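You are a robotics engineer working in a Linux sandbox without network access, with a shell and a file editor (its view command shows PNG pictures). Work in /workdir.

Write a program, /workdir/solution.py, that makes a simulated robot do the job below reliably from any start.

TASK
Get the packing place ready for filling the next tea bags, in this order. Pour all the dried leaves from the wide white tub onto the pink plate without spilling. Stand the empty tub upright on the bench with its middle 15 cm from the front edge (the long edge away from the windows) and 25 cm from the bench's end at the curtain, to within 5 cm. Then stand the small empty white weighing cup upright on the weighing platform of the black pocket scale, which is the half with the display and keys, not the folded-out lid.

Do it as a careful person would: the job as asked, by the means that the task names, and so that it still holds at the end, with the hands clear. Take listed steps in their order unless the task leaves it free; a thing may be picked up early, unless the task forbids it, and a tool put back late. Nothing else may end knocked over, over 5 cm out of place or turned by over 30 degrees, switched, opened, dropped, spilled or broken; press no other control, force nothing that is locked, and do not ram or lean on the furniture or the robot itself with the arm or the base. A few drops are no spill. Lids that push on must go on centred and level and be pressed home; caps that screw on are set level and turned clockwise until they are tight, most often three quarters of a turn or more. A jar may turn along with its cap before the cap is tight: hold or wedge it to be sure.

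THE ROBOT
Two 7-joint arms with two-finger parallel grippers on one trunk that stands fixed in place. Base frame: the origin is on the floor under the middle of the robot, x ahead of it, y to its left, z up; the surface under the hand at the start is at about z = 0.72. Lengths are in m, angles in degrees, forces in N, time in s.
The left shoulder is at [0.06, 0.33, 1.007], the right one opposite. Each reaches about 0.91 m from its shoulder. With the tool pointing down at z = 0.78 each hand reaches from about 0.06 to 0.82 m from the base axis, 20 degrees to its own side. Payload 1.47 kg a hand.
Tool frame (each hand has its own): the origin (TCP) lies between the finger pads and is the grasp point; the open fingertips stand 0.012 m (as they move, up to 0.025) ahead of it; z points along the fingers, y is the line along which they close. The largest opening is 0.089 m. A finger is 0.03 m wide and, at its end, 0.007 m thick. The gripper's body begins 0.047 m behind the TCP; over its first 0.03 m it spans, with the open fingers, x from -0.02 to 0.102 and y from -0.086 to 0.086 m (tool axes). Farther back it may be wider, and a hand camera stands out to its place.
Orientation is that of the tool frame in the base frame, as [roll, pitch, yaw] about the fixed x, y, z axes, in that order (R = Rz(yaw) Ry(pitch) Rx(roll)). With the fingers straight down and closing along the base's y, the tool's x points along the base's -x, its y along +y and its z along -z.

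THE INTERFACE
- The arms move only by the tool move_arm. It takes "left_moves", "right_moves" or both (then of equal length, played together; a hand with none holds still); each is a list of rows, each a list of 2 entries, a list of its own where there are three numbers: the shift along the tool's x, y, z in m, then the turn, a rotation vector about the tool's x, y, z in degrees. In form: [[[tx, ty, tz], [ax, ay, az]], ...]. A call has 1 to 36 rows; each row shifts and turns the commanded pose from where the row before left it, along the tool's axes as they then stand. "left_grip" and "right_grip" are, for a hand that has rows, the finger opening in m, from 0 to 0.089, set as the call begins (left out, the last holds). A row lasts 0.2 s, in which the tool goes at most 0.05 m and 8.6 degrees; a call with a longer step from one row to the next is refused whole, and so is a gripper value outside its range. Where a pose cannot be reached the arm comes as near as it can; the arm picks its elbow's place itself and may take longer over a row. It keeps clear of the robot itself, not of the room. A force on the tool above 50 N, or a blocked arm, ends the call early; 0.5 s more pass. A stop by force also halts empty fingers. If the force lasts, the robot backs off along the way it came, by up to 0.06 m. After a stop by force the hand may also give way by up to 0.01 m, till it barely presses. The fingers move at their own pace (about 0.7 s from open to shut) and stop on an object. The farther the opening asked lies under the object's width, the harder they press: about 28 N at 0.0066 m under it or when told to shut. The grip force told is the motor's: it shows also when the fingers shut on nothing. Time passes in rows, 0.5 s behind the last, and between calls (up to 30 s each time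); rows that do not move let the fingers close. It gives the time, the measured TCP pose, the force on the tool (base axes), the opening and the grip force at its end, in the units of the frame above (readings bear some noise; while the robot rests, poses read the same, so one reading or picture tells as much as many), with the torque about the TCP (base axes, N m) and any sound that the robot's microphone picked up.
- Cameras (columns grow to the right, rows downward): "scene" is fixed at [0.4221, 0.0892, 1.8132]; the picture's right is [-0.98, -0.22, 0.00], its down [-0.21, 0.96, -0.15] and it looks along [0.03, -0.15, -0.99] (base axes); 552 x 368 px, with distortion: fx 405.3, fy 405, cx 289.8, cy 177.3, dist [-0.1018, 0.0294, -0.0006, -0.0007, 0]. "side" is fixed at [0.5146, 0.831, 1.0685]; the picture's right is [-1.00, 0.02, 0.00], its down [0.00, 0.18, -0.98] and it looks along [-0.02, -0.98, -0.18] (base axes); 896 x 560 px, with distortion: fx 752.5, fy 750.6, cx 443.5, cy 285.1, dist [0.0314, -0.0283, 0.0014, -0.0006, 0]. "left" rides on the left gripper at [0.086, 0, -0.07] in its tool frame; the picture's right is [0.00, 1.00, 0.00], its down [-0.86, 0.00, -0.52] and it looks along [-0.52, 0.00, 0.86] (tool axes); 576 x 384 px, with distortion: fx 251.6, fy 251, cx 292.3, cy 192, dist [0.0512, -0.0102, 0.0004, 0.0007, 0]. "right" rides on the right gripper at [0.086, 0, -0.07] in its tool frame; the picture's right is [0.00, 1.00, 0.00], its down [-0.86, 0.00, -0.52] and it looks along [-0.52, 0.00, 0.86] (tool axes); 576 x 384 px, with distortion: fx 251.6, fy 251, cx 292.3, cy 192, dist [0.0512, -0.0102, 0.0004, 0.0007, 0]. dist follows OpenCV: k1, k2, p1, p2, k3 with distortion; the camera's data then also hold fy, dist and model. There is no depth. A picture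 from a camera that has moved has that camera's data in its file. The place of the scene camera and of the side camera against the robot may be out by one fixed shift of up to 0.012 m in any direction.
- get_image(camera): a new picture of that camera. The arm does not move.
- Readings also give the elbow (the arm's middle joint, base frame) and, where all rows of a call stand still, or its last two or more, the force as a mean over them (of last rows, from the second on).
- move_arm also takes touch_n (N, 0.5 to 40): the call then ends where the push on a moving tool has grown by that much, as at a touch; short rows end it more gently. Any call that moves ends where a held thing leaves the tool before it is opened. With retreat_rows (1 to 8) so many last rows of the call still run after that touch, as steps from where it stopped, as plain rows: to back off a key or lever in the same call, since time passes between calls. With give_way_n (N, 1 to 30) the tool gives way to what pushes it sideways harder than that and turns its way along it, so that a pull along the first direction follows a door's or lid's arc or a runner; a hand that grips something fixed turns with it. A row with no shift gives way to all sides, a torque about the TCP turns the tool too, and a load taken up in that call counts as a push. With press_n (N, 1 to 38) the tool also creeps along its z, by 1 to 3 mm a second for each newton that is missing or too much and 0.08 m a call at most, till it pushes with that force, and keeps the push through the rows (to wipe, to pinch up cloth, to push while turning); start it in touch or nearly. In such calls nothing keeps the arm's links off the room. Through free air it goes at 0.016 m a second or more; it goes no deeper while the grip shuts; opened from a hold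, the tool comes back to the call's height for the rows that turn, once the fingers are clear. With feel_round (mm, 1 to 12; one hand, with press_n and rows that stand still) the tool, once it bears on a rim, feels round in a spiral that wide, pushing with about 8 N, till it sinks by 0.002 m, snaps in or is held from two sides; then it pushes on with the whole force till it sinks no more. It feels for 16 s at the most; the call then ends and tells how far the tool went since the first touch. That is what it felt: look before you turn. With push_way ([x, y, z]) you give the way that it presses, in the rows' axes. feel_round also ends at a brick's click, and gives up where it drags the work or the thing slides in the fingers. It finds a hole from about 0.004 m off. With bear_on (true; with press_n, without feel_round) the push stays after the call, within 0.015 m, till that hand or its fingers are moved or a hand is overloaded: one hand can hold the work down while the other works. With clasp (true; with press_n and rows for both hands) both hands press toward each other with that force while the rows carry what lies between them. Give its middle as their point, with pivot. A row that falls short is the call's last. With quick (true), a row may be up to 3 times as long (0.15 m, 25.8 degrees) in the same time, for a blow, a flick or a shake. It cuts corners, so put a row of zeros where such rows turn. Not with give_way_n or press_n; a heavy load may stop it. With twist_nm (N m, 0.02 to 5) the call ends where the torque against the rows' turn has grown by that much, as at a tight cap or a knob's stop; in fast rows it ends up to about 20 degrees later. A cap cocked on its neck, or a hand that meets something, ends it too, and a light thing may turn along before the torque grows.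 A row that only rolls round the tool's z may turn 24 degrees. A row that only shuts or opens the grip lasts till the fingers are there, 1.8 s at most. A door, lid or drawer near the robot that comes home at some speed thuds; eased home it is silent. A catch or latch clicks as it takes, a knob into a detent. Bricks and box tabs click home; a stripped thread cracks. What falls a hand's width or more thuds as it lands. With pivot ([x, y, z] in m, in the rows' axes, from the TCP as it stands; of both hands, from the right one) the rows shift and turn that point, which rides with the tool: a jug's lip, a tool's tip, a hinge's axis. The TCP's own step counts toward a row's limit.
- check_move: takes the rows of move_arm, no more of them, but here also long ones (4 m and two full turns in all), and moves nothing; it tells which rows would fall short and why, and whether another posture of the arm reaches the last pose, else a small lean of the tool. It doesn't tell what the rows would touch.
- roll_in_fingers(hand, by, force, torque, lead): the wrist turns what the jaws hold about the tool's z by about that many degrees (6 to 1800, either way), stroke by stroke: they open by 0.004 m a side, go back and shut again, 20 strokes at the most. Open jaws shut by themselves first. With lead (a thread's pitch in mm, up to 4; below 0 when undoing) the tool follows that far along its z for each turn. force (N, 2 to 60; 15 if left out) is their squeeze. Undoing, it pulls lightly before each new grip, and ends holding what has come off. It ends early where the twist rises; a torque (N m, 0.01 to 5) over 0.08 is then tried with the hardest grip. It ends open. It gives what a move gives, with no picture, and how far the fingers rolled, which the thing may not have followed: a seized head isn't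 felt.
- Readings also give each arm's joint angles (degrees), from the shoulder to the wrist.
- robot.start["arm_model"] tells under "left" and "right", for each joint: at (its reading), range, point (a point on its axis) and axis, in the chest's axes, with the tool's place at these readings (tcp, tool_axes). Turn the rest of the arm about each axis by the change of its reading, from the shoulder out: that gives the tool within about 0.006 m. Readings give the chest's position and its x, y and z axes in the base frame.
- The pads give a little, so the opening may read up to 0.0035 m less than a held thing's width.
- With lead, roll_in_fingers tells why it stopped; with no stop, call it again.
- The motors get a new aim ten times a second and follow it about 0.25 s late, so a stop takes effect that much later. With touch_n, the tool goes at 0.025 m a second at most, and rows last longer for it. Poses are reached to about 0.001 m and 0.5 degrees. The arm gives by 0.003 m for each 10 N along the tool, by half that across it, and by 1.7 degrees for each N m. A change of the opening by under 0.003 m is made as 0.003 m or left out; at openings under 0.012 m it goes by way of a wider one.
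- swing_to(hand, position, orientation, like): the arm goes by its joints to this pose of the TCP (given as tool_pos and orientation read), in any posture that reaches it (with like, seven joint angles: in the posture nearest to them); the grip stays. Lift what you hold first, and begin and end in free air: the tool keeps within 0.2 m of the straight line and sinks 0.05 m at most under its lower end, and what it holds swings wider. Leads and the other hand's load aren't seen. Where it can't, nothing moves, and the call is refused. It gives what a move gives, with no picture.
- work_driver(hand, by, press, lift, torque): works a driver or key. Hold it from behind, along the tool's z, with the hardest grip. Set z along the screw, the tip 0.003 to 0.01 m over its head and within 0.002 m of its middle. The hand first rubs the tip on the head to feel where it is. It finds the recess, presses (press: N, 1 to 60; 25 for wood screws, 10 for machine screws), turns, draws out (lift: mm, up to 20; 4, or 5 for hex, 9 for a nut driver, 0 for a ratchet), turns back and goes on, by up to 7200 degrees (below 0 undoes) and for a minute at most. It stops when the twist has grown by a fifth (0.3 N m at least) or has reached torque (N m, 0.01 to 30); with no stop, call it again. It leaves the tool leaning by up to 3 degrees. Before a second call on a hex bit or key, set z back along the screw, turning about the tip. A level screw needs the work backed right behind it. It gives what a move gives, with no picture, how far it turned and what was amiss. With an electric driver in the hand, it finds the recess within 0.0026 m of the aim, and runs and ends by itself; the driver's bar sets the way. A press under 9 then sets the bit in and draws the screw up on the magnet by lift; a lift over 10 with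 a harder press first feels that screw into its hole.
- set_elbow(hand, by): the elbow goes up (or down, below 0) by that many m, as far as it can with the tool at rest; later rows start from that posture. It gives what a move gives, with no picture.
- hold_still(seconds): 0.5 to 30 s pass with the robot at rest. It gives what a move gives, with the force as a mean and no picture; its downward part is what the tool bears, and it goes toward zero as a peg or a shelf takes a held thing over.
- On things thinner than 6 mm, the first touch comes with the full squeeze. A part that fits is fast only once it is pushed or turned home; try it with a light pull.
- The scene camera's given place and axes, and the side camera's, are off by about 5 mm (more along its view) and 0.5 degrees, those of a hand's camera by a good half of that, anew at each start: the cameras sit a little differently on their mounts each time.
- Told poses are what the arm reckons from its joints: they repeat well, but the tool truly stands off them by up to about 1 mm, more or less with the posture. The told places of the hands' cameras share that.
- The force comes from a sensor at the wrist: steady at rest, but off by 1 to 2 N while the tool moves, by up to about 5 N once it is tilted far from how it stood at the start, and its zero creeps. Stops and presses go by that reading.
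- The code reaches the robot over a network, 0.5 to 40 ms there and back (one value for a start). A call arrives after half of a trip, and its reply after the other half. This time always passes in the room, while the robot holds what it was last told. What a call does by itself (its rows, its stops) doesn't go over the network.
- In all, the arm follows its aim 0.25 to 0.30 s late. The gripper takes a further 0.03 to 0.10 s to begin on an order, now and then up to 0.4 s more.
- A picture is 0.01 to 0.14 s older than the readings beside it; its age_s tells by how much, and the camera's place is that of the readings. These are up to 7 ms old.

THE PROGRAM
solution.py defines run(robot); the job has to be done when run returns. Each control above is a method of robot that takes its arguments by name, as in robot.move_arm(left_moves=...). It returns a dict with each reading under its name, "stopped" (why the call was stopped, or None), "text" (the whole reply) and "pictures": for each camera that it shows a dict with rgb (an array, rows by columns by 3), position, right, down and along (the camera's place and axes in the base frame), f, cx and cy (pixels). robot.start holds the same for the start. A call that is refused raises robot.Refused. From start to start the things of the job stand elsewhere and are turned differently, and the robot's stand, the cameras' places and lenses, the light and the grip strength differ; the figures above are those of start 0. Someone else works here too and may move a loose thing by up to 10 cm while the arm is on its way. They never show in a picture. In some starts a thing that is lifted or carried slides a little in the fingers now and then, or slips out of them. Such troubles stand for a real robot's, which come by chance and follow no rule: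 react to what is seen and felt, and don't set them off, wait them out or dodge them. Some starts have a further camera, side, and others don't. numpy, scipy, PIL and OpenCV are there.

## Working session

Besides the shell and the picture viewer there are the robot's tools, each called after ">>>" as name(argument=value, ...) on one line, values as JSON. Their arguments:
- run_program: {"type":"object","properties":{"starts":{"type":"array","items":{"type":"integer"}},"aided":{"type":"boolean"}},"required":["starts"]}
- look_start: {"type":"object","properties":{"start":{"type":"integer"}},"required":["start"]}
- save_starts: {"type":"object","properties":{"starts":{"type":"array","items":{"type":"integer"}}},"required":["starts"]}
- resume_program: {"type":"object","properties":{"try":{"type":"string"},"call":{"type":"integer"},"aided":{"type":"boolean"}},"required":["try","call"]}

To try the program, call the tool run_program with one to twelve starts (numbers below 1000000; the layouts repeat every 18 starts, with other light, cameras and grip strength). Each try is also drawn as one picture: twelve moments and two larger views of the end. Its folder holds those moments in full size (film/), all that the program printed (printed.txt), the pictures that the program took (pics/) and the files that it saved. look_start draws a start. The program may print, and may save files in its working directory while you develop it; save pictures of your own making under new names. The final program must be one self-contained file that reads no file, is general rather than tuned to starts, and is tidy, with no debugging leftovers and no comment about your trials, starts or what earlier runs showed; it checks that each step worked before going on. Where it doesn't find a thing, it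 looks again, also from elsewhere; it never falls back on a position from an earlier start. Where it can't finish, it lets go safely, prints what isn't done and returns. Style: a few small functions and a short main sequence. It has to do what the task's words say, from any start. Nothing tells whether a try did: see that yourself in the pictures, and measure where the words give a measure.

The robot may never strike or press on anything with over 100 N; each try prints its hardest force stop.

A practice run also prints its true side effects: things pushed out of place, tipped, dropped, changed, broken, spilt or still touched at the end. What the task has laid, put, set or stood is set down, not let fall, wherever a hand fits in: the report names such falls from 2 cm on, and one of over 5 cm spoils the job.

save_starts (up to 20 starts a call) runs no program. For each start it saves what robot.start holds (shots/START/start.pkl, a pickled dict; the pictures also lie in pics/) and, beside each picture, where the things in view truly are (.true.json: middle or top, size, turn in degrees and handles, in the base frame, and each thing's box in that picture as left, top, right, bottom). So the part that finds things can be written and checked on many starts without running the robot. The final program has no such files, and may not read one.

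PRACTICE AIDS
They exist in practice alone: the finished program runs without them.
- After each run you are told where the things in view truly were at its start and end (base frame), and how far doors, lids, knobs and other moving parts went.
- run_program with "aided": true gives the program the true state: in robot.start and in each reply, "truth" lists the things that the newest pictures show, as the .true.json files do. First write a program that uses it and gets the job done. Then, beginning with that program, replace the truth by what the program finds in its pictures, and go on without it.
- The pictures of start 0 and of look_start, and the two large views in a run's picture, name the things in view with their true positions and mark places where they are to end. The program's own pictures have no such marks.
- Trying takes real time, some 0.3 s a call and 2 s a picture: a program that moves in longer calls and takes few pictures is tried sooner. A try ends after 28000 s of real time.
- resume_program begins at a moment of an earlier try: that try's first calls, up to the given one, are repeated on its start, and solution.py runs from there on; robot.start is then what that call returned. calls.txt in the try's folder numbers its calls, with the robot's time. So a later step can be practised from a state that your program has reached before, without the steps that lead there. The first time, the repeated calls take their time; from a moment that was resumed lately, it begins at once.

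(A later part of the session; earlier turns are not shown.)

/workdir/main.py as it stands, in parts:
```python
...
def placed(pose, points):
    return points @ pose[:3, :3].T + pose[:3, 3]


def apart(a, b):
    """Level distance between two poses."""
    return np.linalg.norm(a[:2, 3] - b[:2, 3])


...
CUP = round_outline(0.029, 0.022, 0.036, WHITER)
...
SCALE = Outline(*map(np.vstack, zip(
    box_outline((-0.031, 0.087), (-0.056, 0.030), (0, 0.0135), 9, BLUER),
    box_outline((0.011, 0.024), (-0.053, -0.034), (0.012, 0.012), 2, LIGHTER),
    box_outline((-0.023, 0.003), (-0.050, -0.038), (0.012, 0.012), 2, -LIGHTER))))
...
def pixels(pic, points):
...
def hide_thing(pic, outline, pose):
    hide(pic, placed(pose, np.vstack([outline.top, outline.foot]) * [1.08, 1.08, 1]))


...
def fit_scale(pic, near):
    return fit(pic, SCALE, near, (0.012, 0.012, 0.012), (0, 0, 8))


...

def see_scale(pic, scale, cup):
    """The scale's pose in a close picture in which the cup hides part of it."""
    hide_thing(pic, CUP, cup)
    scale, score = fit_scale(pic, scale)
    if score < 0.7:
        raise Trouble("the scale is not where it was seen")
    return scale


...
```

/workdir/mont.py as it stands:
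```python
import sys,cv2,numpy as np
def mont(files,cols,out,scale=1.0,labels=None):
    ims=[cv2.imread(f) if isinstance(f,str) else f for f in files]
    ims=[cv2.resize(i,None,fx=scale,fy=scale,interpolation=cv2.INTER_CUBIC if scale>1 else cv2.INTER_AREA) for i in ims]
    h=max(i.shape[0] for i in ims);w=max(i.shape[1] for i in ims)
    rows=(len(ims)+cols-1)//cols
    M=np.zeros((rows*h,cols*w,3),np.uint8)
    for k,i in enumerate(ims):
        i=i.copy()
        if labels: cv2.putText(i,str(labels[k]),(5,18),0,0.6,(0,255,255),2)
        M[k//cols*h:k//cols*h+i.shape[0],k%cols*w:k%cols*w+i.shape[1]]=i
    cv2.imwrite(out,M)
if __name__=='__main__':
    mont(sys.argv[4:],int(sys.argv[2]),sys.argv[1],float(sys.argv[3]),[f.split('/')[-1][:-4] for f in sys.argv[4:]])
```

```bash
cd /workdir && python3 rep.py 023; cat > grips.py <<'E'
import glob,re,sys
for d in sorted(glob.glob('runs/%s*/out.txt'%sys.argv[1])):
    s=''
    for l in open(d):
        m=re.search(r' r p\[.*?\].* w([\d.]+) g([\d.-]+) (.*)',l)
        if m and ('squeeze' in l or 'lift>go' in l or 'stand_cup>go' in l or 'set_down>go' in l and float(m[1])<0.07 or 'let_go>go' in l):
            s+=(' |%s:'%m[1][3:] if 'squeeze' in l else ' ')+m[2]+('L' if 'left the' in m[3] else '')
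        if 'TROUBLE' in l: s+=' <%s>'%l.split("('")[-1][:22]
    print(d[5:-8],s)
E
python3 grips.py 023; for s in 2024 215 225 210 5; do echo == $s; grep -B3 -A12 TROUBLE runs/023_start$s/out.txt | grep -v "fit SCALE\|fit PLATE\|fit CORNER" | cut -c1-210 | sed 's/ q\[[^]]*\]//' | head -34; done
```

```text
023_start5 L5 tub[ 6 -8] cup[-1  1 18] slide 0 slide 2 CO0.97 CU0.53 CUh0.87 LY0.49 PL0.96 PLh0.55 SC0.62 TU1.00 TUh0.90 t137
         TROUBLE stand_cup>see_scale ('the scale is not where it was seen',)
023_start202 L4 tub[ 1 -2] cup[-1  0 18] slide 8 slide 1 CO0.99 CU0.97 CUh0.70 PL0.96 PLh0.55 SC0.89 TU0.99 TUh0.89 t90
023_start210 L12 tub[ 2 -1] cup[ 1 -1 18] slide 2 slide 0 CO0.99 CU0.98 CUh0.59 PL0.97 PLh0.55 SC0.92 TU0.98 TUh0.86 t110
         TROUBLE stand_tub>set_down>go ('the held thing slipped out of the fingers',)
         TROUBLE stand_tub ('the tub does not stand at its place',)
023_start212 L14 tub[ 4 -3] cup[ 0  0 18] slide 1 slide 0 CO0.86 CU0.97 CUh0.71 PL0.89 PLh0.55 SC0.93 TU0.99 TUh0.93 t94
023_start215 L17 tub[6 0] cup[ 2  0 18] slide 1 slide 1 CO0.85 CU0.99 CUh0.78 PL0.98 PLh0.52 SC0.91 TU0.96 TUh0.93 t109
         TROUBLE stand_tub>go ('the held thing slipped out of the fingers',)
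023_start225 L9 tub[ 8 -4] cup[-1 -1 18] slide 3 slide 1 CO0.81 CU0.97 CUh0.63 LY0.36 PL0.92 PLh0.46 SC0.92 TU0.98 TUh0.82 t121
         TROUBLE stand_cup>go ('the held thing slipped out of the fingers',)
023_start2021 L5 tub[ 4 -1] cup[-1  2 18] slide 14 slide 1 CO0.98 CU0.94 CUh0.81 PL0.95 PLh0.55 SC0.80 TU0.99 TUh0.74 t91
023_start2024 L8 tub[ 0 -1] cup[ 0  0 18] slide 0 slide 2 CO0.88 CU0.90 CUh0.69 LY1.00 PL0.96 PLh0.49 SC0.92 TU0.97 TUh0.91 t153
         TROUBLE stand_cup>go ('the held thing slipped out of the fingers',)
023_start202  |539:7.6 7.3 7.8 7.0 7.3 7.8
023_start2021  |552:10.6 11.0 10.8 9.9 9.7 9.7
023_start2024  |549:11.4 11.0 0.1L <the held thing slipped> |552:12.1 11.2 |552:11.1 10.9 11.3 11.4 11.5 11.3
023_start210  <the held thing slipped> <the tub does not stand> |552:7.5 7.6 7.4 7.5 7.6 7.4
023_start212  |54:9.6 9.8 10.1 10.1 10.0 9.8
023_start215  <the held thing slipped> |548:12.5 12.3 12.2 12.5 11.9 12.6
023_start225  |548:9.6 8.9 0.0L <the held thing slipped> |552:11.7 11.8 11.6 11.5 10.8 11.5
023_start5  |552:11.6 11.5 11.5 11.6 11.8 11.5 <the scale is not where> |552:11.9 11.6 11.8 12.3 11.7 10.7
== 2024
      TRUE cup [ 0.253 -0.131  0.783] yaw 89.0 tilt 0
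      fit CUP [ 0.252  -0.1307  0.7618] tilt 0 yaw -0 score 0.78
51 stand_cup>go t82.0 r p[0.4382, -0.1349, 0.7962] F[0.0, 0.0, 0.2] w0.0508 g0.1 stopped in row 10 (right hand): the held thing left the tool; the commanded pose is now the meas
   TROUBLE stand_cup>go ('the held thing slipped out of the fingers',)
52 let_go>rise>go t83.4 r p[0.4373, -0.1344, 0.8903] F[0.1, -0.2, 0.0] w0.0508 g0.0  
53 seek>swing t85.8 r p[0.6204, -0.0797, 1.0504] F[0.2, -0.1, 0.3] w0.0508 g0.0  
54 seek>look pic#16
      TRUE cup [ 0.395 -0.117  0.744] yaw 121.0 tilt 77
55 right_cup>grip t88.7 r p[0.6202, -0.0797, 1.0501] F[0.2, -0.3, 0.0] w0.0887 g0.0  
56 right_cup>swing t90.6 r p[0.4335, -0.1326, 0.9713] F[0.1, -0.1, 0.0] w0.0887 g0.1  
57 right_cup>look pic#17
      fit LYING_CUP [ 0.4043 -0.1059  0.72  ] tilt 0 yaw 50 score 1.00
58 right_cup>swing t93.4 r p[0.4011, -0.1032, 0.8807] F[-0.5, 0.1, 0.1] w0.0887 g0.0  
== 215
      TRUE tub [0.65  0.041 0.816] yaw -158.0 tilt 20
      fit TUB [0.6571 0.033  0.7917] tilt 21 yaw 2 score 0.93
29 stand_tub>go t49.6 l p[0.4652, 0.0533, 0.8196] F[-0.2, -0.7, -0.2] w0.0 g20.5 stopped in row 8 (left hand): the held thing left the tool; the commanded pose is now the measure
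   TROUBLE stand_tub>go ('the held thing slipped out of the fingers',)
30 let_go>rise>go t50.8 l p[0.4651, 0.0529, 0.8906] F[-0.2, -0.2, -0.1] w0.0 g19.9  
31 seek>swing t52.7 l p[0.4395, 0.1202, 1.1199] F[0.0, -0.3, -0.4] w0.0 g19.9  
32 seek>look pic#9
      TRUE tub [0.456 0.086 0.748] yaw -161.0 tilt 0
33 pick_tub>seek>swing t53.5 l p[0.4398, 0.1201, 1.1198] F[0.0, -0.3, -0.2] w0.0 g20.3  
34 pick_tub>seek>look pic#10
      fit TUB [0.4593 0.0873 0.72  ] tilt 0 yaw 0 score 1.00
35 pick_tub>swing t55.4 l p[0.4891, 0.0396, 0.9043] F[-0.6, -0.5, -0.4] w0.0 g19.9  
36 pick_tub>grip t56.6 l p[0.4891, 0.0392, 0.9048] F[-0.6, -0.5, -0.3] w0.0448 g0.0  
37 pick_tub>close_in>go t57.6 l p[0.4895, 0.0394, 0.8653] F[-0.9, -0.7, -0.1] w0.0448 g0.1  
38 pick_tub>close_in>look pic#11
== 225
      TRUE cup [ 0.331 -0.336  0.783] yaw 140.0 tilt 0
      fit CUP [ 0.3332 -0.3376  0.7614] tilt 0 yaw 0 score 0.86
51 stand_cup>go t83.0 r p[0.5109, -0.1371, 0.7958] F[2.1, -0.7, -0.8] w0.0512 g0.0 stopped in row 14 (right hand): the held thing left the tool; the commanded pose is now the mea
   TROUBLE stand_cup>go ('the held thing slipped out of the fingers',)
52 let_go>rise>go t84.4 r p[0.5106, -0.1373, 0.8898] F[2.4, -1.4, -1.3] w0.0512 g0.0  
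53 seek>swing t86.9 r p[0.621, -0.0795, 1.0498] F[1.5, 0.5, -0.8] w0.0512 g0.0  
54 seek>look pic#16
      TRUE cup [ 0.47  -0.183  0.738] yaw 141.0 tilt 0
55 right_cup>grip t89.8 r p[0.6209, -0.0796, 1.0495] F[1.4, 0.4, -0.6] w0.0888 g0.1  
56 right_cup>swing t91.6 r p[0.5078, -0.1355, 0.9712] F[2.3, -0.5, -1.2] w0.0888 g0.0  
57 right_cup>look pic#17
      fit LYING_CUP [ 0.4739 -0.1834  0.72  ] tilt 0 yaw 81 score 0.36
58 pick_cup>seek>swing t95.2 r p[0.4401, -0.1199, 1.1198] F[0.4, 0.0, -0.3] w0.0888 g0.1  
== 210
      fit TUB [0.5944 0.1157 0.7927] tilt 20 yaw 2 score 0.86
29 stand_tub>go t46.6 l p[0.4108, 0.154, 0.8192] F[-0.3, -0.7, 0.1] w0.0064 g22.6  
30 stand_tub>set_down>go t49.3 l p[0.4114, 0.1538, 0.7983] F[-0.4, -0.7, 0.3] w0.0 g17.6 stopped in row 11 (left hand): the force on the tool changed by as much as was asked; the
   TROUBLE stand_tub>set_down>go ('the held thing slipped out of the fingers',)
31 stand_tub>set_down>grip t50.2 l p[0.4114, 0.1538, 0.7983] F[-0.3, -0.8, 0.2] w0.03 g0.1  
32 stand_tub>set_down>go t52.8 l p[0.4163, 0.145, 0.8775] F[-0.4, -0.6, 0.1] w0.03 g0.0  
33 stand_tub>look pic#9
      TRUE tub [0.389 0.229 0.748] yaw -30.0 tilt 0
      fit TUB [0.389  0.2314 0.7215] tilt 0 yaw 0 score 1.00
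   TROUBLE stand_tub ('the tub does not stand at its place',)
34 let_go>rise>go t53.6 l p[0.416, 0.1452, 0.89] F[-0.2, -0.6, 0.2] w0.03 g0.1  
35 seek>swing t55.1 l p[0.4399, 0.1203, 1.1205] F[-0.6, 0.2, -0.2] w0.03 g0.2  
36 seek>look pic#10
37 pick_tub>seek>swing t55.9 l p[0.4402, 0.1203, 1.1203] F[-0.4, 0.0, -0.2] w0.03 g0.0  
38 pick_tub>seek>look pic#11
      fit TUB [0.3888 0.2312 0.72  ] tilt 0 yaw 0 score 0.99
39 pick_tub>swing t57.6 l p[0.4182, 0.1839, 0.904] F[-0.3, -0.5, -0.1] w0.03 g0.0  
40 pick_tub>grip t58.6 l p[0.4188, 0.184, 0.9048] F[-0.3, -0.6, 0.2] w0.0448 g0.1  
41 pick_tub>close_in>go t59.5 l p[0.4185, 0.1824, 0.8653] F[-0.3, -0.9, 0.1] w0.0448 g0.1  
42 pick_tub>close_in>look pic#12
      fit TUB [0.3891 0.232  0.7223] tilt 0 yaw 0 score 1.00
== 5
      TRUE cup [ 0.857 -0.235  0.758] yaw 180.0 tilt 0
      fit CUP [ 0.8585 -0.237   0.738 ] tilt 0 yaw 105 score 0.94
   TROUBLE stand_cup>see_scale ('the scale is not where it was seen',)
60 let_go>rise>go t92.1 r p[0.8247, -0.2122, 0.8894] F[0.0, 0.5, 0.6] w0.0851 g0.1  
61 seek>swing t94.0 r p[0.6204, -0.0799, 1.0501] F[0.3, 0.3, 0.2] w0.0851 g0.0  
62 seek>look pic#19
63 right_cup>grip t96.9 r p[0.6204, -0.0798, 1.0501] F[0.3, -0.1, 0.4] w0.0888 g0.2  
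64 right_cup>swing t98.6 r p[0.8219, -0.2096, 0.972] F[-0.1, 0.5, 0.4] w0.0888 g0.1  
65 right_cup>look pic#20
      fit LYING_CUP [ 0.9638 -0.336   0.72  ] tilt 0 yaw 105 score 0.49
66 pick_cup>seek>swing t102.4 r p[0.4403, -0.1193, 1.1203] F[0.5, 0.0, 0.1] w0.0888 g0.1  
67 pick_cup>seek>look pic#21
```

```bash
cd /workdir && cat off.py | head -30; grep -n "stand_cup>look\|fit SCALE\|stand_cup>see_held>look" runs/023_start5/out.txt | tail -16; python3 - <<'E'
import pickle,glob,cv2,numpy as np
from main import *
from mont import mont
ims=[];lab=[];sc=[]
for d in sorted(glob.glob('runs/01[5-9]*/log.pkl')+glob.glob('runs/02*/log.pkl')):
    L=pickle.load(open(d,'rb'))
    for i,l in enumerate(L):
        if l['tag'].endswith('stand_cup>look'):
            f=[x for x in l['fits'] if x[0]=='SCALE'];c=[x for x in l['fits'] if x[0]=='CUP']
            if f:
                sc.append((round(float(f[0][2]),2),round(float(c[0][2]),2),d[5:-8]))
                if f[0][2]<0.83:
                    im=l['pic']['rgb'][:,:,::-1].copy()
                    for p in pixels(l['pic'],placed(f[0][1],SCALE.top)): cv2.circle(im,tuple(map(int,p)),1,(0,255,0),-1)
                    ims.append(im);lab.append('%s %.2f'%(d[5:-8],f[0][2]))
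print(sorted(sc)[:16],len(sc));print(sorted(s[1] for s in sc)[:10])
mont(ims[:4],2,'v/a.png',1.0,lab)
E
```

```text
from main import *
import glob,pickle
np.set_printoptions(suppress=True,precision=3,linewidth=200)
class R0:
    def __init__(s,l): s.l=l;e=Rotation.from_matrix(l['pose'][:3,:3]).as_euler('xyz',degrees=True);s.start={h+k:v for h in('left','right') for k,v in(('_orientation',e),('_tool_pos',l['pose'][:3,3]),('_gripper_width',l['width']))}
    def get_image(s,camera): return {'pictures':{camera:s.l['pic']}}
def picof(l): return Arm(R0(l),l['cam']).look() if l['cam'] in('left','right') else take_picture(R0(l),l['cam'])
def runs(pat):
    for d in sorted(glob.glob('runs/'+pat)):
        try: yield d[5:],pickle.load(open(d+'/log.pkl','rb'))
        except FileNotFoundError: pass
def tr(l,n): t=l['truth'][n];return np.array(t.get('centre',t.get('top')))
59:      fit SCALE [ 0.8773 -0.1803  0.7058] tilt 0 yaw -74 score 0.62
80:52 stand_cup>see_held>look pic#16
83:      fit SCALE [ 0.8604 -0.2378  0.7196] tilt 0 yaw 105 score 0.92
85:54 stand_cup>see_held>look pic#17
88:      fit SCALE [ 0.8581 -0.2366  0.7222] tilt 0 yaw 105 score 0.93
93:59 stand_cup>look pic#18
96:      fit SCALE [ 0.8574 -0.2378  0.7256] tilt 0 yaw 106 score 0.68
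101:      fit SCALE [ 0.8615 -0.2389  0.72  ] tilt 0 yaw 108 score 0.53
102:      fit SCALE [ 0.8682 -0.2419  0.7054] tilt 0 yaw 106 score 0.62
103:      fit SCALE [ 0.8727 -0.1795  0.7148] tilt 0 yaw -73 score 0.49
137:86 stand_cup>see_held>look pic#29
140:      fit SCALE [ 0.8596 -0.2366  0.7207] tilt 0 yaw 105 score 0.91
142:88 stand_cup>see_held>look pic#30
145:      fit SCALE [ 0.8585 -0.2366  0.7219] tilt 0 yaw 105 score 0.93
150:93 stand_cup>look pic#31
153:      fit SCALE [ 0.8574 -0.2374  0.7241] tilt 0 yaw 106 score 0.81
[(0.68, 0.94, '023_start5'), (0.78, 0.9, '016_start203'), (0.8, 0.94, '023_start2021'), (0.81, 0.93, '023_start5'), (0.81, 0.95, '015_start5'), (0.9, 0.96, '019_start218'), (0.9, 1.0, '016_start201'), (0.91, 0.96, '015_start2'), (0.91, 0.97, '016_start200'), (0.91, 0.97, '016_start208'), (0.91, 0.99, '023_start202'), (0.91, 1.0, '019_start219'), (0.92, 0.98, '015_start10'), (0.92, 0.99, '016_start205'), (0.92, 0.99, '019_start220'), (0.93, 0.94, '020_start228')] 45
[0.9, 0.93, 0.94, 0.94, 0.94, 0.95, 0.95, 0.96, 0.96, 0.97]
```

View /workdir/v/a.png

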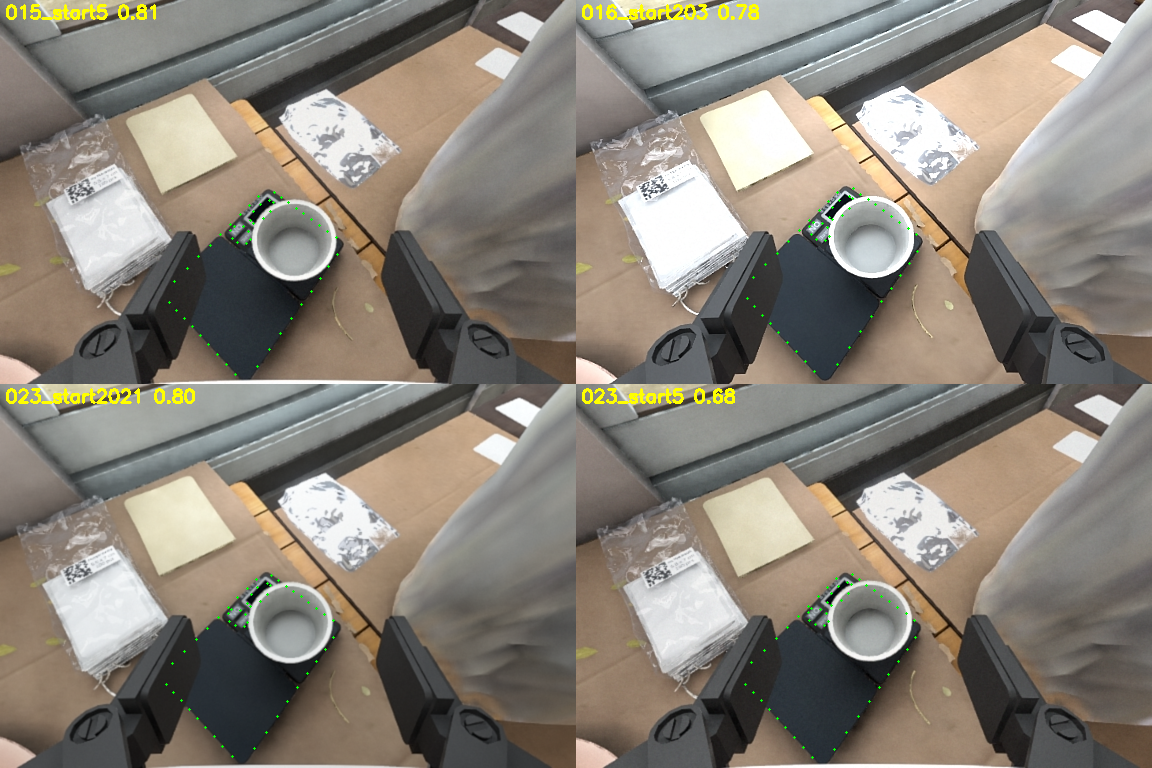

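```bash
cd /workdir && python3 - <<'E'
s=open('main.py').read()
s=s.replace('''def see_scale(pic, scale, cup):
    """The scale's pose in a close picture in which the cup hides part of it."""
    hide_thing(pic, CUP, cup)
    scale, score = fit_scale(pic, scale)
    if score < 0.7:
''','''def see_scale(pic, scale, cup):
    """The scale's pose in a close picture; a cup right on top of it hides much of its outline."""
    hide_thing(pic, CUP, cup)
    scale, score = fit_scale(pic, scale)
    if score < (0.5 if apart(cup, scale) < 0.02 else 0.7):
''')
open('main.py','w').write(s)
E
python3 -c "import main"; cp main.py solution.py; grep -n "def see_scale" -A8 solution.py
```

```text
518:def see_scale(pic, scale, cup):
519-    """The scale's pose in a close picture; a cup right on top of it hides much of its outline."""
520-    hide_thing(pic, CUP, cup)
521-    scale, score = fit_scale(pic, scale)
522-    if score < (0.5 if apart(cup, scale) < 0.02 else 0.7):
523-        raise Trouble("the scale is not where it was seen")
524-    return scale
525-
526-
```

>>> run_program(starts=[2025,2026,2027,2028,2029,2030,2031,2032,2033])

```text
start 2025: the program ran to its end; ended at 123 s after 80 calls; force stops 0; side effects: none; picture: runs/024_start2025/film.png
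truly, at the start (base frame, m): leaf tub middle [0.323, 0.252, 0.748], turned 59.0 degrees; plastic plate middle [0.765, 0.11, 0.734], turned -90.0 degrees; packing bench top [0.585, -0.21, 0.72], turned -90.0 degrees; weighing cup middle [0.329, -0.334, 0.738], turned 141.0 degrees; scale platform top [0.727, -0.07, 0.74], turned -96.0 degrees; crimping iron jaw middle [0.601, -0.043, 0.735], turned to 16.0 degrees (shut 16.0, open 0.0); mini crimping iron middle [0.632, -0.062, 0.735], turned 93.0 degrees; dried leaf middle [0.574, 0.026, 0.724], turned 45.0 degrees; dried leaf middle [0.586, 0.038, 0.724], turned 8.0 degrees; unsealed tea bag middle [0.599, 0.113, 0.725], its own corners [[0.621, 0.153, 0.726], [0.567, 0.146, 0.726], [0.577, 0.077, 0.725], [0.631, 0.084, 0.725]], 100% lying open; scale power key middle [0.676, -0.082, 0.737], slid to -0.0 (shut 0.0, open 0.002); scale tare key middle [0.687, -0.083, 0.737], slid to -0.0 (shut 0.0, open 0.002); scale lid middle [0.708, -0.127, 0.739], turned to 180.0 degrees (shut 0.0, open 180.0); leaf sack middle [0.727, -0.357, 0.908], turned -90.0 degrees; dried leaf middle [0.645, 0.348, 0.724], turned 15.0 degrees; pocket scale middle [0.714, -0.067, 0.732], turned -96.0 degrees
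truly, at the end (base frame, m): leaf tub middle [0.392, 0.189, 0.748], turned 51.0 degrees; plastic plate middle [0.765, 0.11, 0.734], turned -90.0 degrees; packing bench top [0.585, -0.21, 0.72], turned -90.0 degrees; weighing cup middle [0.731, -0.067, 0.758], turned -78.0 degrees; scale platform top [0.727, -0.07, 0.74], turned -95.0 degrees; scale tare key middle [0.688, -0.083, 0.737], slid to -0.0 (shut 0.0, open 0.002); scale power key middle [0.677, -0.082, 0.737], slid to -0.0 (shut 0.0, open 0.002); crimping iron switch middle [0.639, -0.081, 0.747], slid to 0.007 (shut 0.0, open 0.007); pocket scale middle [0.714, -0.066, 0.732], turned -95.0 degrees; scale lid middle [0.708, -0.127, 0.739], turned to 180.0 degrees (shut 0.0, open 180.0); mini crimping iron middle [0.632, -0.062, 0.735], turned 93.0 degrees; crimping iron jaw middle [0.601, -0.043, 0.735], turned to 16.0 degrees (shut 16.0, open 0.0); dried leaf middle [0.822, -0.129, 0.724], turned -60.0 degrees; dry stalk middle [0.747, -0.191, 0.724], turned -90.0 degrees; plastic spoon middle [0.769, 0.076, 0.73], turned 72.0 degrees; dried leaf middle [0.739, -0.209, 0.724], turned 10.0 degrees
truly, parts that move: crimping iron jaw turns from 16 (shut) to 0 (open) degrees: 16 at the start, 16 to 16 on the way, 16 at the end; scale power key slides from 0 (shut) to 2 (open) mm: -0 at the start, -0 to -0 on the way, -0 at the end; scale tare key slides from 0 (shut) to 2 (open) mm: -0 at the start, -0 to -0 on the way, -0 at the end; scale lid turns from 0 (shut) to 180 (open) degrees: 180 at the start, 180 to 180 on the way, 180 at the end; crimping iron switch slides from 0 (shut) to 7 (open) mm: 7 at the start, 7 to 7 on the way, 7 at the end

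start 2026: the program ran to its end; ended at 98 s after 60 calls; force stops 0; side effects: none; picture: runs/024_start2026/film.png
truly, at the start (base frame, m): leaf tub middle [0.404, 0.044, 0.748], turned 17.0 degrees; plastic plate middle [0.815, 0.06, 0.734], turned -90.0 degrees; packing bench top [0.635, -0.26, 0.72], turned -90.0 degrees; weighing cup middle [0.49, -0.243, 0.738], turned -45.0 degrees; scale platform top [0.922, -0.229, 0.74], turned 18.0 degrees; crimping iron jaw middle [0.651, -0.093, 0.735], turned to 16.0 degrees (shut 16.0, open 0.0); unsealed tea bag middle [0.649, 0.063, 0.725], its own corners [[0.671, 0.103, 0.726], [0.617, 0.096, 0.726], [0.627, 0.026, 0.725], [0.681, 0.034, 0.725]], 100% lying open; dried leaf middle [0.624, -0.024, 0.724], turned 45.0 degrees; mini crimping iron middle [0.682, -0.112, 0.735], turned 93.0 degrees; dried leaf middle [0.636, -0.012, 0.724], turned 8.0 degrees
truly, at the end (base frame, m): leaf tub middle [0.434, 0.147, 0.748], turned 17.0 degrees; plastic plate middle [0.815, 0.06, 0.734], turned -90.0 degrees; packing bench top [0.635, -0.26, 0.72], turned -90.0 degrees; weighing cup middle [0.923, -0.228, 0.758], turned -10.0 degrees; scale platform top [0.922, -0.229, 0.74], turned 18.0 degrees; pocket scale middle [0.924, -0.242, 0.732], turned 18.0 degrees; dried leaf middle [0.872, -0.179, 0.724], turned -60.0 degrees; scale tare key middle [0.95, -0.26, 0.737], slid to -0.0 (shut 0.0, open 0.002); scale power key middle [0.953, -0.27, 0.737], slid to -0.0 (shut 0.0, open 0.002); scale lid middle [0.982, -0.223, 0.739], turned to 180.0 degrees (shut 0.0, open 180.0); filter bag pack middle [1.009, -0.12, 0.739], turned -85.0 degrees; empty plastic bag middle [0.938, -0.35, 0.73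], its own corners [[0.882, -0.316, 0.728], [0.897, -0.393, 0.729], [0.997, -0.384, 0.732], [0.966, -0.307, 0.73]], 95% lying open; leaf sack middle [0.777, -0.407, 0.908], turned -90.0 degrees; kraft pouch middle [1.032, -0.206, 0.728], its own corners [[1.09, -0.248, 0.728], [1.093, -0.168, 0.728], [0.978, -0.164, 0.728], [0.975, -0.244, 0.728]], 100% lying open; kraft pouch middle [1.034, -0.207, 0.727], its own corners [[1.093, -0.247, 0.727], [1.093, -0.167, 0.727], [0.978, -0.167, 0.727], [0.978, -0.247, 0.727]], 100% lying open; dried leaf middle [0.968, -0.072, 0.724], turned -125.0 degrees
truly, parts that move: crimping iron jaw turns from 16 (shut) to 0 (open) degrees: 16 at the start, 16 to 16 on the way, 16 at the end; crimping iron switch slides from 0 (shut) to 7 (open) mm: 7 at the start, 7 to 7 on the way, 7 at the end; scale tare key slides from 0 (shut) to 2 (open) mm: -0 at the start, -0 to -0 on the way, -0 at the end; scale lid turns from 0 (shut) to 180 (open) degrees: 180 at the start, 180 to 180 on the way, 180 at the end; scale power key slides from 0 (shut) to 2 (open) mm: -0 at the start, -0 to -0 on the way, -0 at the end

start 2027: the program ran to its end; ended at 93 s after 59 calls; force stops 0; side effects: none; picture: runs/024_start2027/film.png
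truly, at the start (base frame, m): leaf tub middle [0.378, 0.037, 0.748], turned -105.0 degrees; plastic plate middle [0.765, 0.11, 0.734], turned -90.0 degrees; packing bench top [0.585, -0.21, 0.72], turned -90.0 degrees; weighing cup middle [0.304, -0.199, 0.738], turned -138.0 degrees; scale platform top [0.727, -0.07, 0.74], turned -96.0 degrees; unsealed tea bag middle [0.599, 0.113, 0.725], its own corners [[0.621, 0.153, 0.726], [0.567, 0.146, 0.726], [0.577, 0.077, 0.725], [0.631, 0.084, 0.725]], 100% lying open; dried leaf middle [0.586, 0.038, 0.724], turned 8.0 degrees; dried leaf middle [0.574, 0.026, 0.724], turned 45.0 degrees; dried leaf middle [0.651, 0.294, 0.724], turned -15.0 degrees; crimping iron jaw middle [0.601, -0.043, 0.735], turned to 16.0 degrees (shut 16.0, open 0.0); dried leaf middle [0.645, 0.348, 0.724], turned 15.0 degrees; mini crimping iron middle [0.632, -0.062, 0.735], turned 93.0 degrees
truly, at the end (base frame, m): leaf tub middle [0.386, 0.202, 0.748], turned -102.0 degrees; plastic plate middle [0.765, 0.11, 0.734], turned -90.0 degrees; packing bench top [0.585, -0.21, 0.72], turned -90.0 degrees; weighing cup middle [0.727, -0.069, 0.758], turned -88.0 degrees; scale platform top [0.727, -0.07, 0.74], turned -96.0 degrees; scale tare key middle [0.687, -0.083, 0.737], slid to -0.0 (shut 0.0, open 0.002); scale power key middle [0.676, -0.082, 0.737], slid to -0.0 (shut 0.0, open 0.002); pocket scale middle [0.714, -0.067, 0.732], turned -96.0 degrees; crimping iron switch middle [0.639, -0.081, 0.747], slid to 0.007 (shut 0.0, open 0.007); scale lid middle [0.708, -0.127, 0.739], turned to 180.0 degrees (shut 0.0, open 180.0); mini crimping iron middle [0.632, -0.062, 0.735], turned 93.0 degrees; crimping iron jaw middle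 [0.601, -0.043, 0.735], turned to 16.0 degrees (shut 16.0, open 0.0); dried leaf middle [0.822, -0.129, 0.724], turned -60.0 degrees; dry stalk middle [0.747, -0.191, 0.724], turned -90.0 degrees; dried leaf middle [0.586, 0.038, 0.724], turned 8.0 degrees; dried leaf middle [0.574, 0.026, 0.724], turned 45.0 degrees
truly, parts that move: crimping iron jaw turns from 16 (shut) to 0 (open) degrees: 16 at the start, 16 to 16 on the way, 16 at the end; scale power key slides from 0 (shut) to 2 (open) mm: -0 at the start, -0 to -0 on the way, -0 at the end; scale tare key slides from 0 (shut) to 2 (open) mm: -0 at the start, -0 to -0 on the way, -0 at the end; scale lid turns from 0 (shut) to 180 (open) degrees: 180 at the start, 180 to 180 on the way, 180 at the end; crimping iron switch slides from 0 (shut) to 7 (open) mm: 7 at the start, 7 to 7 on the way, 7 at the end

start 2028: the program ran to its end; ended at 94 s after 60 calls; force stops 0; side effects: none; picture: runs/024_start2028/film.png
truly, at the start (base frame, m): leaf tub middle [0.506, 0.291, 0.748], turned 0.0 degrees; plastic plate middle [0.765, 0.11, 0.734], turned -90.0 degrees; packing bench top [0.585, -0.21, 0.72], turned -90.0 degrees; weighing cup middle [0.533, 0.025, 0.738], turned -86.0 degrees; scale platform top [0.747, -0.108, 0.74], turned -72.0 degrees; crimping iron jaw middle [0.601, -0.043, 0.735], turned to 16.0 degrees (shut 16.0, open 0.0); crimping iron switch middle [0.639, -0.081, 0.747], slid to 0.007 (shut 0.0, open 0.007); mini crimping iron middle [0.632, -0.062, 0.735], turned 93.0 degrees; dried leaf middle [0.574, 0.026, 0.724], turned 45.0 degrees; dried leaf middle [0.586, 0.038, 0.724], turned 8.0 degrees; unsealed tea bag middle [0.599, 0.113, 0.725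], its own corners [[0.621, 0.153, 0.726], [0.567, 0.146, 0.726], [0.577, 0.076, 0.725], [0.631, 0.084, 0.725]], 100% lying open; scale power key middle [0.706, -0.139, 0.737], slid to -0.0 (shut 0.0, open 0.002); scale tare key middle [0.716, -0.136, 0.737], slid to -0.0 (shut 0.0, open 0.002); leaf sack middle [0.727, -0.357, 0.908], turned -90.0 degrees; pocket scale middle [0.734, -0.11, 0.732], turned -72.0 degrees; scale lid middle [0.752, -0.168, 0.739], turned to 180.0 degrees (shut 0.0, open 180.0)
truly, at the end (base frame, m): leaf tub middle [0.378, 0.197, 0.748], turned 3.0 degrees; plastic plate middle [0.765, 0.11, 0.734], turned -90.0 degrees; packing bench top [0.585, -0.21, 0.72], turned -90.0 degrees; weighing cup middle [0.747, -0.109, 0.758], turned -86.0 degrees; scale platform top [0.747, -0.108, 0.74], turned -72.0 degrees; scale tare key middle [0.716, -0.136, 0.737], slid to -0.0 (shut 0.0, open 0.002); pocket scale middle [0.734, -0.11, 0.732], turned -72.0 degrees; scale power key middle [0.706, -0.139, 0.737], slid to -0.0 (shut 0.0, open 0.002); crimping iron switch middle [0.639, -0.081, 0.747], slid to 0.007 (shut 0.0, open 0.007); scale lid middle [0.752, -0.168, 0.739], turned to 180.0 degrees (shut 0.0, open 180.0); mini crimping iron middle [0.632, -0.062, 0.735], turned 93.0 degrees; dried leaf middle [0.822, -0.129, 0.724], turned -60.0 degrees; crimping iron jaw middle [0.601, -0.043, 0.735], turned to 16.0 degrees (shut 16.0, open 0.0); plastic spoon middle [0.769, 0.075, 0.73], turned 71.0 degrees; dried leaf middle [0.574, 0.026, 0.724], turned 45.0 degrees; leaf sack middle [0.727, -0.357, 0.908], turned -90.0 degrees
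truly, parts that move: crimping iron jaw turns from 16 (shut) to 0 (open) degrees: 16 at the start, 16 to 16 on the way, 16 at the end; crimping iron switch slides from 0 (shut) to 7 (open) mm: 7 at the start, 7 to 7 on the way, 7 at the end; scale power key slides from 0 (shut) to 2 (open) mm: -0 at the start, -0 to -0 on the way, -0 at the end; scale tare key slides from 0 (shut) to 2 (open) mm: -0 at the start, -0 to -0 on the way, -0 at the end; scale lid turns from 0 (shut) to 180 (open) degrees: 180 at the start, 180 to 180 on the way, 180 at the end

start 2029: the program ran to its end; ended at 93 s after 60 calls; force stops 0; side effects: none; picture: runs/024_start2029/film.png
truly, at the start (base frame, m): leaf tub middle [0.469, 0.138, 0.748], turned -12.0 degrees; plastic plate middle [0.865, 0.11, 0.734], turned -90.0 degrees; packing bench top [0.685, -0.21, 0.72], turned -90.0 degrees; weighing cup middle [0.393, -0.103, 0.738], turned -169.0 degrees; scale platform top [0.593, -0.045, 0.737], turned 119.0 degrees; scale lid middle [0.576, 0.013, 0.735], turned to 180.0 degrees (shut 0.0, open 180.0); pocket scale middle [0.605, -0.04, 0.728], turned 119.0 degrees; scale tare key middle [0.618, -0.011, 0.734], slid to -0.0 (shut 0.0, open 0.002); scale power key middle [0.627, -0.006, 0.734], slid to -0.0 (shut 0.0, open 0.002); unsealed tea bag middle [0.699, 0.113, 0.725], its own corners [[0.721, 0.153, 0.726], [0.667, 0.146, 0.726], [0.677, 0.076, 0.725], [0.731, 0.084, 0.725]], 100% lying open; dried leaf middle [0.674, 0.026, 0.724], turned 45.0 degrees
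truly, at the end (base frame, m): leaf tub middle [0.483, 0.199, 0.748], turned -10.0 degrees; plastic plate middle [0.865, 0.11, 0.734], turned -90.0 degrees; packing bench top [0.685, -0.21, 0.72], turned -90.0 degrees; weighing cup middle [0.591, -0.043, 0.755], turned -170.0 degrees; scale platform top [0.593, -0.045, 0.737], turned 119.0 degrees; scale lid middle [0.576, 0.013, 0.735], turned to 180.0 degrees (shut 0.0, open 180.0); scale tare key middle [0.618, -0.011, 0.734], slid to -0.0 (shut 0.0, open 0.002); pocket scale middle [0.605, -0.04, 0.728], turned 119.0 degrees; scale power key middle [0.627, -0.006, 0.734], slid to -0.0 (shut 0.0, open 0.002); dried leaf middle [0.674, 0.026, 0.724], turned 45.0 degrees; crimping iron jaw middle [0.701, -0.043, 0.735], turned to 16.0 degrees (shut 16.0, open 0.0); dried leaf middle [0.686, 0.038, 0.724], turned 8.0 degrees; crimping iron switch middle [0.739, -0.081, 0.747], slid to 0.007 (shut 0.0, open 0.007); mini crimping iron middle [0.732, -0.062, 0.735], turned 93.0 degrees; unsealed tea bag middle [0.699, 0.113, 0.725], its own corners [[0.721, 0.153, 0.726], [0.667, 0.146, 0.726], [0.677, 0.076, 0.725], [0.731, 0.084, 0.725]], 100% lying open; plastic spoon middle [0.869, 0.075, 0.73], turned 71.0 degrees
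truly, parts that move: scale lid turns from 0 (shut) to 180 (open) degrees: 180 at the start, 180 to 180 on the way, 180 at the end; scale tare key slides from 0 (shut) to 2 (open) mm: -0 at the start, -0 to -0 on the way, -0 at the end; scale power key slides from 0 (shut) to 2 (open) mm: -0 at the start, -0 to -0 on the way, -0 at the end; crimping iron jaw turns from 16 (shut) to 0 (open) degrees: 16 at the start, 16 to 16 on the way, 16 at the end; crimping iron switch slides from 0 (shut) to 7 (open) mm: 7 at the start, 7 to 7 on the way, 7 at the end

start 2030: the program ran to its end; ended at 94 s after 60 calls; force stops 0; side effects: none; picture: runs/024_start2030/film.png
truly, at the start (base frame, m): leaf tub middle [0.519, 0.209, 0.748], turned -36.0 degrees; plastic plate middle [0.815, 0.01, 0.734], turned -90.0 degrees; packing bench top [0.635, -0.31, 0.72], turned -90.0 degrees; weighing cup middle [0.493, -0.409, 0.738], turned 13.0 degrees; scale platform top [0.79, -0.208, 0.74], turned -100.0 degrees; unsealed tea bag middle [0.649, 0.013, 0.725], its own corners [[0.671, 0.053, 0.726], [0.617, 0.046, 0.726], [0.627, -0.024, 0.725], [0.681, -0.016, 0.725]], 100% lying open; dried leaf middle [0.695, 0.248, 0.724], turned 15.0 degrees; dried leaf middle [0.636, -0.062, 0.724], turned 8.0 degrees; dried leaf middle [0.624, -0.074, 0.724], turned 45.0 degrees
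truly, at the end (base frame, m): leaf tub middle [0.435, 0.1, 0.748], turned -38.0 degrees; plastic plate middle [0.815, 0.01, 0.734], turned -90.0 degrees; packing bench top [0.635, -0.31, 0.72], turned -90.0 degrees; weighing cup middle [0.791, -0.209, 0.758], turned 41.0 degrees; scale platform top [0.79, -0.208, 0.74], turned -100.0 degrees; scale tare key middle [0.75, -0.217, 0.737], slid to -0.0 (shut 0.0, open 0.002); scale power key middle [0.739, -0.215, 0.737], slid to -0.0 (shut 0.0, open 0.002); pocket scale middle [0.777, -0.203, 0.732], turned -100.0 degrees; crimping iron switch middle [0.689, -0.181, 0.747], slid to 0.007 (shut 0.0, open 0.007); scale lid middle [0.766, -0.263, 0.739], turned to 180.0 degrees (shut 0.0, open 180.0); mini crimping iron middle [0.682, -0.162, 0.735], turned 93.0 degrees; dried leaf middle [0.872, -0.229, 0.724], turned -60.0 degrees; crimping iron jaw middle [0.651, -0.143, 0.735], turned to 16.0 degrees (shut 16.0, open 0.0); dried leaf middle [0.789, -0.309, 0.724], turned 10.0 degrees; plastic spoon middle [0.819, -0.025, 0.73], turned 71.0 degrees; leaf sack middle [0.777, -0.457, 0.908], turned -90.0 degrees
truly, parts that move: crimping iron jaw turns from 16 (shut) to 0 (open) degrees: 16 at the start, 16 to 16 on the way, 16 at the end; scale power key slides from 0 (shut) to 2 (open) mm: -0 at the start, -0 to -0 on the way, -0 at the end; scale lid turns from 0 (shut) to 180 (open) degrees: 180 at the start, 180 to 180 on the way, 180 at the end; crimping iron switch slides from 0 (shut) to 7 (open) mm: 7 at the start, 7 to 7 on the way, 7 at the end; scale tare key slides from 0 (shut) to 2 (open) mm: -0 at the start, -0 to -0 on the way, -0 at the end

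start 2031: the program ran to its end; ended at 97 s after 60 calls; force stops 0; side effects: none; picture: runs/024_start2031/film.png
truly, at the start (base frame, m): leaf tub middle [0.368, -0.057, 0.748], turned -132.0 degrees; plastic plate middle [0.765, 0.01, 0.734], turned -90.0 degrees; packing bench top [0.585, -0.31, 0.72], turned -90.0 degrees; weighing cup middle [0.494, -0.432, 0.738], turned -18.0 degrees; scale platform top [0.727, -0.17, 0.74], turned -96.0 degrees; crimping iron jaw middle [0.601, -0.143, 0.735], turned to 16.0 degrees (shut 16.0, open 0.0); mini crimping iron middle [0.632, -0.162, 0.735], turned 93.0 degrees; dried leaf middle [0.574, -0.074, 0.724], turned 45.0 degrees; dried leaf middle [0.586, -0.062, 0.724], turned 8.0 degrees; scale power key middle [0.676, -0.182, 0.737], slid to -0.0 (shut 0.0, open 0.002); scale tare key middle [0.687, -0.183, 0.737], slid to -0.0 (shut 0.0, open 0.002); leaf sack middle [0.727, -0.457, 0.908], turned -90.0 degrees
truly, at the end (base frame, m): leaf tub middle [0.38, 0.102, 0.748], turned -130.0 degrees; plastic plate middle [0.765, 0.01, 0.734], turned -90.0 degrees; packing bench top [0.585, -0.31, 0.72], turned -90.0 degrees; weighing cup middle [0.727, -0.171, 0.758], turned 12.0 degrees; scale platform top [0.727, -0.17, 0.74], turned -96.0 degrees; scale tare key middle [0.687, -0.183, 0.737], slid to -0.0 (shut 0.0, open 0.002); scale power key middle [0.676, -0.182, 0.737], slid to -0.0 (shut 0.0, open 0.002); pocket scale middle [0.714, -0.167, 0.732], turned -96.0 degrees; crimping iron switch middle [0.639, -0.181, 0.747], slid to 0.007 (shut 0.0, open 0.007); scale lid middle [0.708, -0.227, 0.739], turned to 180.0 degrees (shut 0.0, open 180.0); mini crimping iron middle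 [0.632, -0.162, 0.735], turned 93.0 degrees; crimping iron jaw middle [0.601, -0.143, 0.735], turned to 16.0 degrees (shut 16.0, open 0.0); dried leaf middle [0.822, -0.229, 0.724], turned -60.0 degrees; dry stalk middle [0.747, -0.291, 0.724], turned -90.0 degrees; dried leaf middle [0.586, -0.062, 0.724], turned 8.0 degrees; plastic spoon middle [0.769, -0.025, 0.73], turned 71.0 degrees
truly, parts that move: crimping iron jaw turns from 16 (shut) to 0 (open) degrees: 16 at the start, 16 to 16 on the way, 16 at the end; scale power key slides from 0 (shut) to 2 (open) mm: -0 at the start, -0 to -0 on the way, -0 at the end; scale tare key slides from 0 (shut) to 2 (open) mm: -0 at the start, -0 to -0 on the way, -0 at the end; crimping iron switch slides from 0 (shut) to 7 (open) mm: 7 at the start, 7 to 7 on the way, 7 at the end; scale lid turns from 0 (shut) to 180 (open) degrees: 180 at the start, 180 to 180 on the way, 180 at the end

start 2032: the program ran to its end; ended at 92 s after 60 calls; force stops 0; side effects: none; picture: runs/024_start2032/film.png
truly, at the start (base frame, m): leaf tub middle [0.446, 0.123, 0.748], turned 91.0 degrees; plastic plate middle [0.765, 0.11, 0.734], turned -90.0 degrees; packing bench top [0.585, -0.21, 0.72], turned -90.0 degrees; weighing cup middle [0.336, -0.14, 0.738], turned 50.0 degrees; scale platform top [0.754, -0.109, 0.74], turned 88.0 degrees; unsealed tea bag middle [0.599, 0.113, 0.725], its own corners [[0.621, 0.153, 0.726], [0.567, 0.146, 0.726], [0.577, 0.076, 0.725], [0.631, 0.084, 0.725]], 100% lying open; dried leaf middle [0.586, 0.038, 0.724], turned 8.0 degrees; dried leaf middle [0.574, 0.026, 0.724], turned 45.0 degrees; crimping iron jaw middle [0.601, -0.043, 0.735], turned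 to 16.0 degrees (shut 16.0, open 0.0); dried leaf middle [0.652, 0.294, 0.724], turned -15.0 degrees; leaf sack middle [0.727, -0.357, 0.908], turned -90.0 degrees; mini crimping iron middle [0.632, -0.062, 0.735], turned 93.0 degrees; dried leaf middle [0.645, 0.348, 0.724], turned 15.0 degrees; dried leaf middle [0.721, 0.354, 0.724], turned -28.0 degrees
truly, at the end (base frame, m): leaf tub middle [0.381, 0.199, 0.748], turned 88.0 degrees; plastic plate middle [0.765, 0.11, 0.734], turned -90.0 degrees; packing bench top [0.585, -0.21, 0.72], turned -90.0 degrees; weighing cup middle [0.753, -0.107, 0.758], turned 75.0 degrees; scale platform top [0.754, -0.109, 0.74], turned 88.0 degrees; scale lid middle [0.769, -0.05, 0.739], turned to 180.0 degrees (shut 0.0, open 180.0); pocket scale middle [0.767, -0.111, 0.732], turned 88.0 degrees; scale tare key middle [0.792, -0.093, 0.737], slid to -0.0 (shut 0.0, open 0.002); scale power key middle [0.803, -0.093, 0.737], slid to -0.0 (shut 0.0, open 0.002); crimping iron switch middle [0.639, -0.081, 0.747], slid to 0.007 (shut 0.0, open 0.007); mini crimping iron middle [0.632, -0.062, 0.735], turned 93.0 degrees; dried leaf middle [0.822, -0.129, 0.724], turned -60.0 degrees; dry stalk middle [0.747, -0.191, 0.724], turned -90.0 degrees; dried leaf middle [0.739, -0.209, 0.724], turned 10.0 degrees; crimping iron jaw middle [0.601, -0.043, 0.735], turned to 16.0 degrees (shut 16.0, open 0.0); plastic spoon middle [0.769, 0.075, 0.73], turned 71.0 degrees
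truly, parts that move: crimping iron jaw turns from 16 (shut) to 0 (open) degrees: 16 at the start, 16 to 16 on the way, 16 at the end; scale lid turns from 0 (shut) to 180 (open) degrees: 180 at the start, 180 to 180 on the way, 180 at the end; scale tare key slides from 0 (shut) to 2 (open) mm: -0 at the start, -0 to -0 on the way, -0 at the end; crimping iron switch slides from 0 (shut) to 7 (open) mm: 7 at the start, 7 to 7 on the way, 7 at the end; scale power key slides from 0 (shut) to 2 (open) mm: -0 at the start, -0 to -0 on the way, -0 at the end

start 2033: the program ran to its end; ended at 95 s after 60 calls; force stops 0; side effects: none; picture: runs/024_start2033/film.png
truly, at the start (base frame, m): leaf tub middle [0.358, 0.028, 0.748], turned -154.0 degrees; plastic plate middle [0.815, 0.01, 0.734], turned -90.0 degrees; packing bench top [0.635, -0.31, 0.72], turned -90.0 degrees; weighing cup middle [0.546, -0.276, 0.738], turned 50.0 degrees; scale platform top [0.782, -0.186, 0.74], turned -28.0 degrees; crimping iron jaw middle [0.651, -0.143, 0.735], turned to 16.0 degrees (shut 16.0, open 0.0); dried leaf middle [0.624, -0.074, 0.724], turned 45.0 degrees; unsealed tea bag middle [0.649, 0.013, 0.725], its own corners [[0.671, 0.053, 0.726], [0.617, 0.046, 0.726], [0.627, -0.024, 0.725], [0.681, -0.016, 0.725]], 100% lying open; dried leaf middle [0.636, -0.062, 0.724], turned 8.0 degrees; mini crimping iron middle [0.682, -0.162, 0.735], turned 93.0 degrees; dried leaf middle [0.695, 0.248, 0.724], turned 15.0 degrees
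truly, at the end (base frame, m): leaf tub middle [0.433, 0.095, 0.748], turned -154.0 degrees; plastic plate middle [0.815, 0.01, 0.734], turned -90.0 degrees; packing bench top [0.635, -0.31, 0.72], turned -90.0 degrees; weighing cup middle [0.782, -0.188, 0.758], turned 50.0 degrees; scale platform top [0.782, -0.186, 0.74], turned -28.0 degrees; crimping iron switch middle [0.689, -0.181, 0.747], slid to 0.007 (shut 0.0, open 0.007); pocket scale middle [0.774, -0.197, 0.732], turned -28.0 degrees; scale tare key middle [0.779, -0.227, 0.737], slid to -0.0 (shut 0.0, open 0.002); scale power key middle [0.774, -0.237, 0.737], slid to -0.0 (shut 0.0, open 0.002); mini crimping iron middle [0.682, -0.162, 0.735], turned 93.0 degrees; scale lid middle [0.828, -0.225, 0.739], turned to 180.0 degrees (shut 0.0, open 180.0); crimping iron jaw middle [0.651, -0.143, 0.735], turned to 16.0 degrees (shut 16.0, open 0.0); dry stalk middle [0.797, -0.291, 0.724], turned -90.0 degrees; dried leaf middle [0.872, -0.229, 0.724], turned -60.0 degrees; dried leaf middle [0.789, -0.309, 0.724], turned 10.0 degrees; plastic spoon middle [0.819, -0.025, 0.73], turned 72.0 degrees
truly, parts that move: crimping iron jaw turns from 16 (shut) to 0 (open) degrees: 16 at the start, 16 to 16 on the way, 16 at the end; scale tare key slides from 0 (shut) to 2 (open) mm: -0 at the start, -0 to -0 on the way, -0 at the end; scale power key slides from 0 (shut) to 2 (open) mm: -0 at the start, -0 to -0 on the way, -0 at the end; scale lid turns from 0 (shut) to 180 (open) degrees: 180 at the start, 180 to 180 on the way, 180 at the end; crimping iron switch slides from 0 (shut) to 7 (open) mm: 7 at the start, 7 to 7 on the way, 7 at the end
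```

```bash
cd /workdir && cat > chk.py <<'E'
import sys,glob,cv2,numpy as np,json
from mont import mont
ims=[];lab=[]
for d in sorted(glob.glob('runs/%s*'%sys.argv[1])):
    l=sorted(glob.glob(d+'/pics/*_left.png'))[-1];r=sorted(glob.glob(d+'/pics/*_right.png'))
    a=cv2.imread(l)[40:384,120:464];b=cv2.imread(r[1])[10:290,60:430];c=cv2.imread(r[-1])[40:384,120:464]
    ims.append(np.hstack([cv2.resize(a,(200,200),interpolation=cv2.INTER_AREA),cv2.resize(b,(264,200),interpolation=cv2.INTER_AREA),cv2.resize(c,(200,200),interpolation=cv2.INTER_AREA)]));lab.append(d.split('start')[1])
    p=open(d+'/printed.txt').read().strip()
    if p: print(d,p)
mont(ims,2,'v/a.png',1.0,lab)
E
python3 chk.py 024; awk '{print $1,$2,$4}' runs/024_start2025/calls.txt | sed -n 46,82p | tr '\n' ';'; ls runs/024_start2025/pics | grep right.png | tr '\n' ' '
```

```text
46 76.5 move_arm;47 76.6 get_image;48 78.4 move_arm;49 79.8 move_arm;50 79.8 get_image;51 83.8 move_arm;52 85.1 move_arm;53 87.6 swing_to;54 87.6 get_image;55 90.3 move_arm;56 92.1 swing_to;57 92.1 get_image;58 96.4 swing_to;59 96.5 get_image;60 98.9 swing_to;61 99.7 move_arm;62 100.7 move_arm;63 100.7 get_image;64 101.8 move_arm;65 101.8 get_image;66 104.1 move_arm;67 104.2 get_image;68 106.0 move_arm;69 107.4 move_arm;70 107.4 get_image;71 109.7 move_arm;72 109.7 get_image;73 111.6 move_arm;74 111.6 get_image;75 114.9 move_arm;76 118.0 move_arm;77 119.0 move_arm;78 121.5 move_arm;79 121.6 get_image;80 122.8 move_arm;000_right.png 047_right.png 050_right.png 055_right.png 057_right.png 059_right.png 063_right.png 068_right.png 072_right.png 075_right.png 079_right.png 082_right.png 084_right.png 088_right.png 090_right.png 092_right.png 099_right.png 
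```

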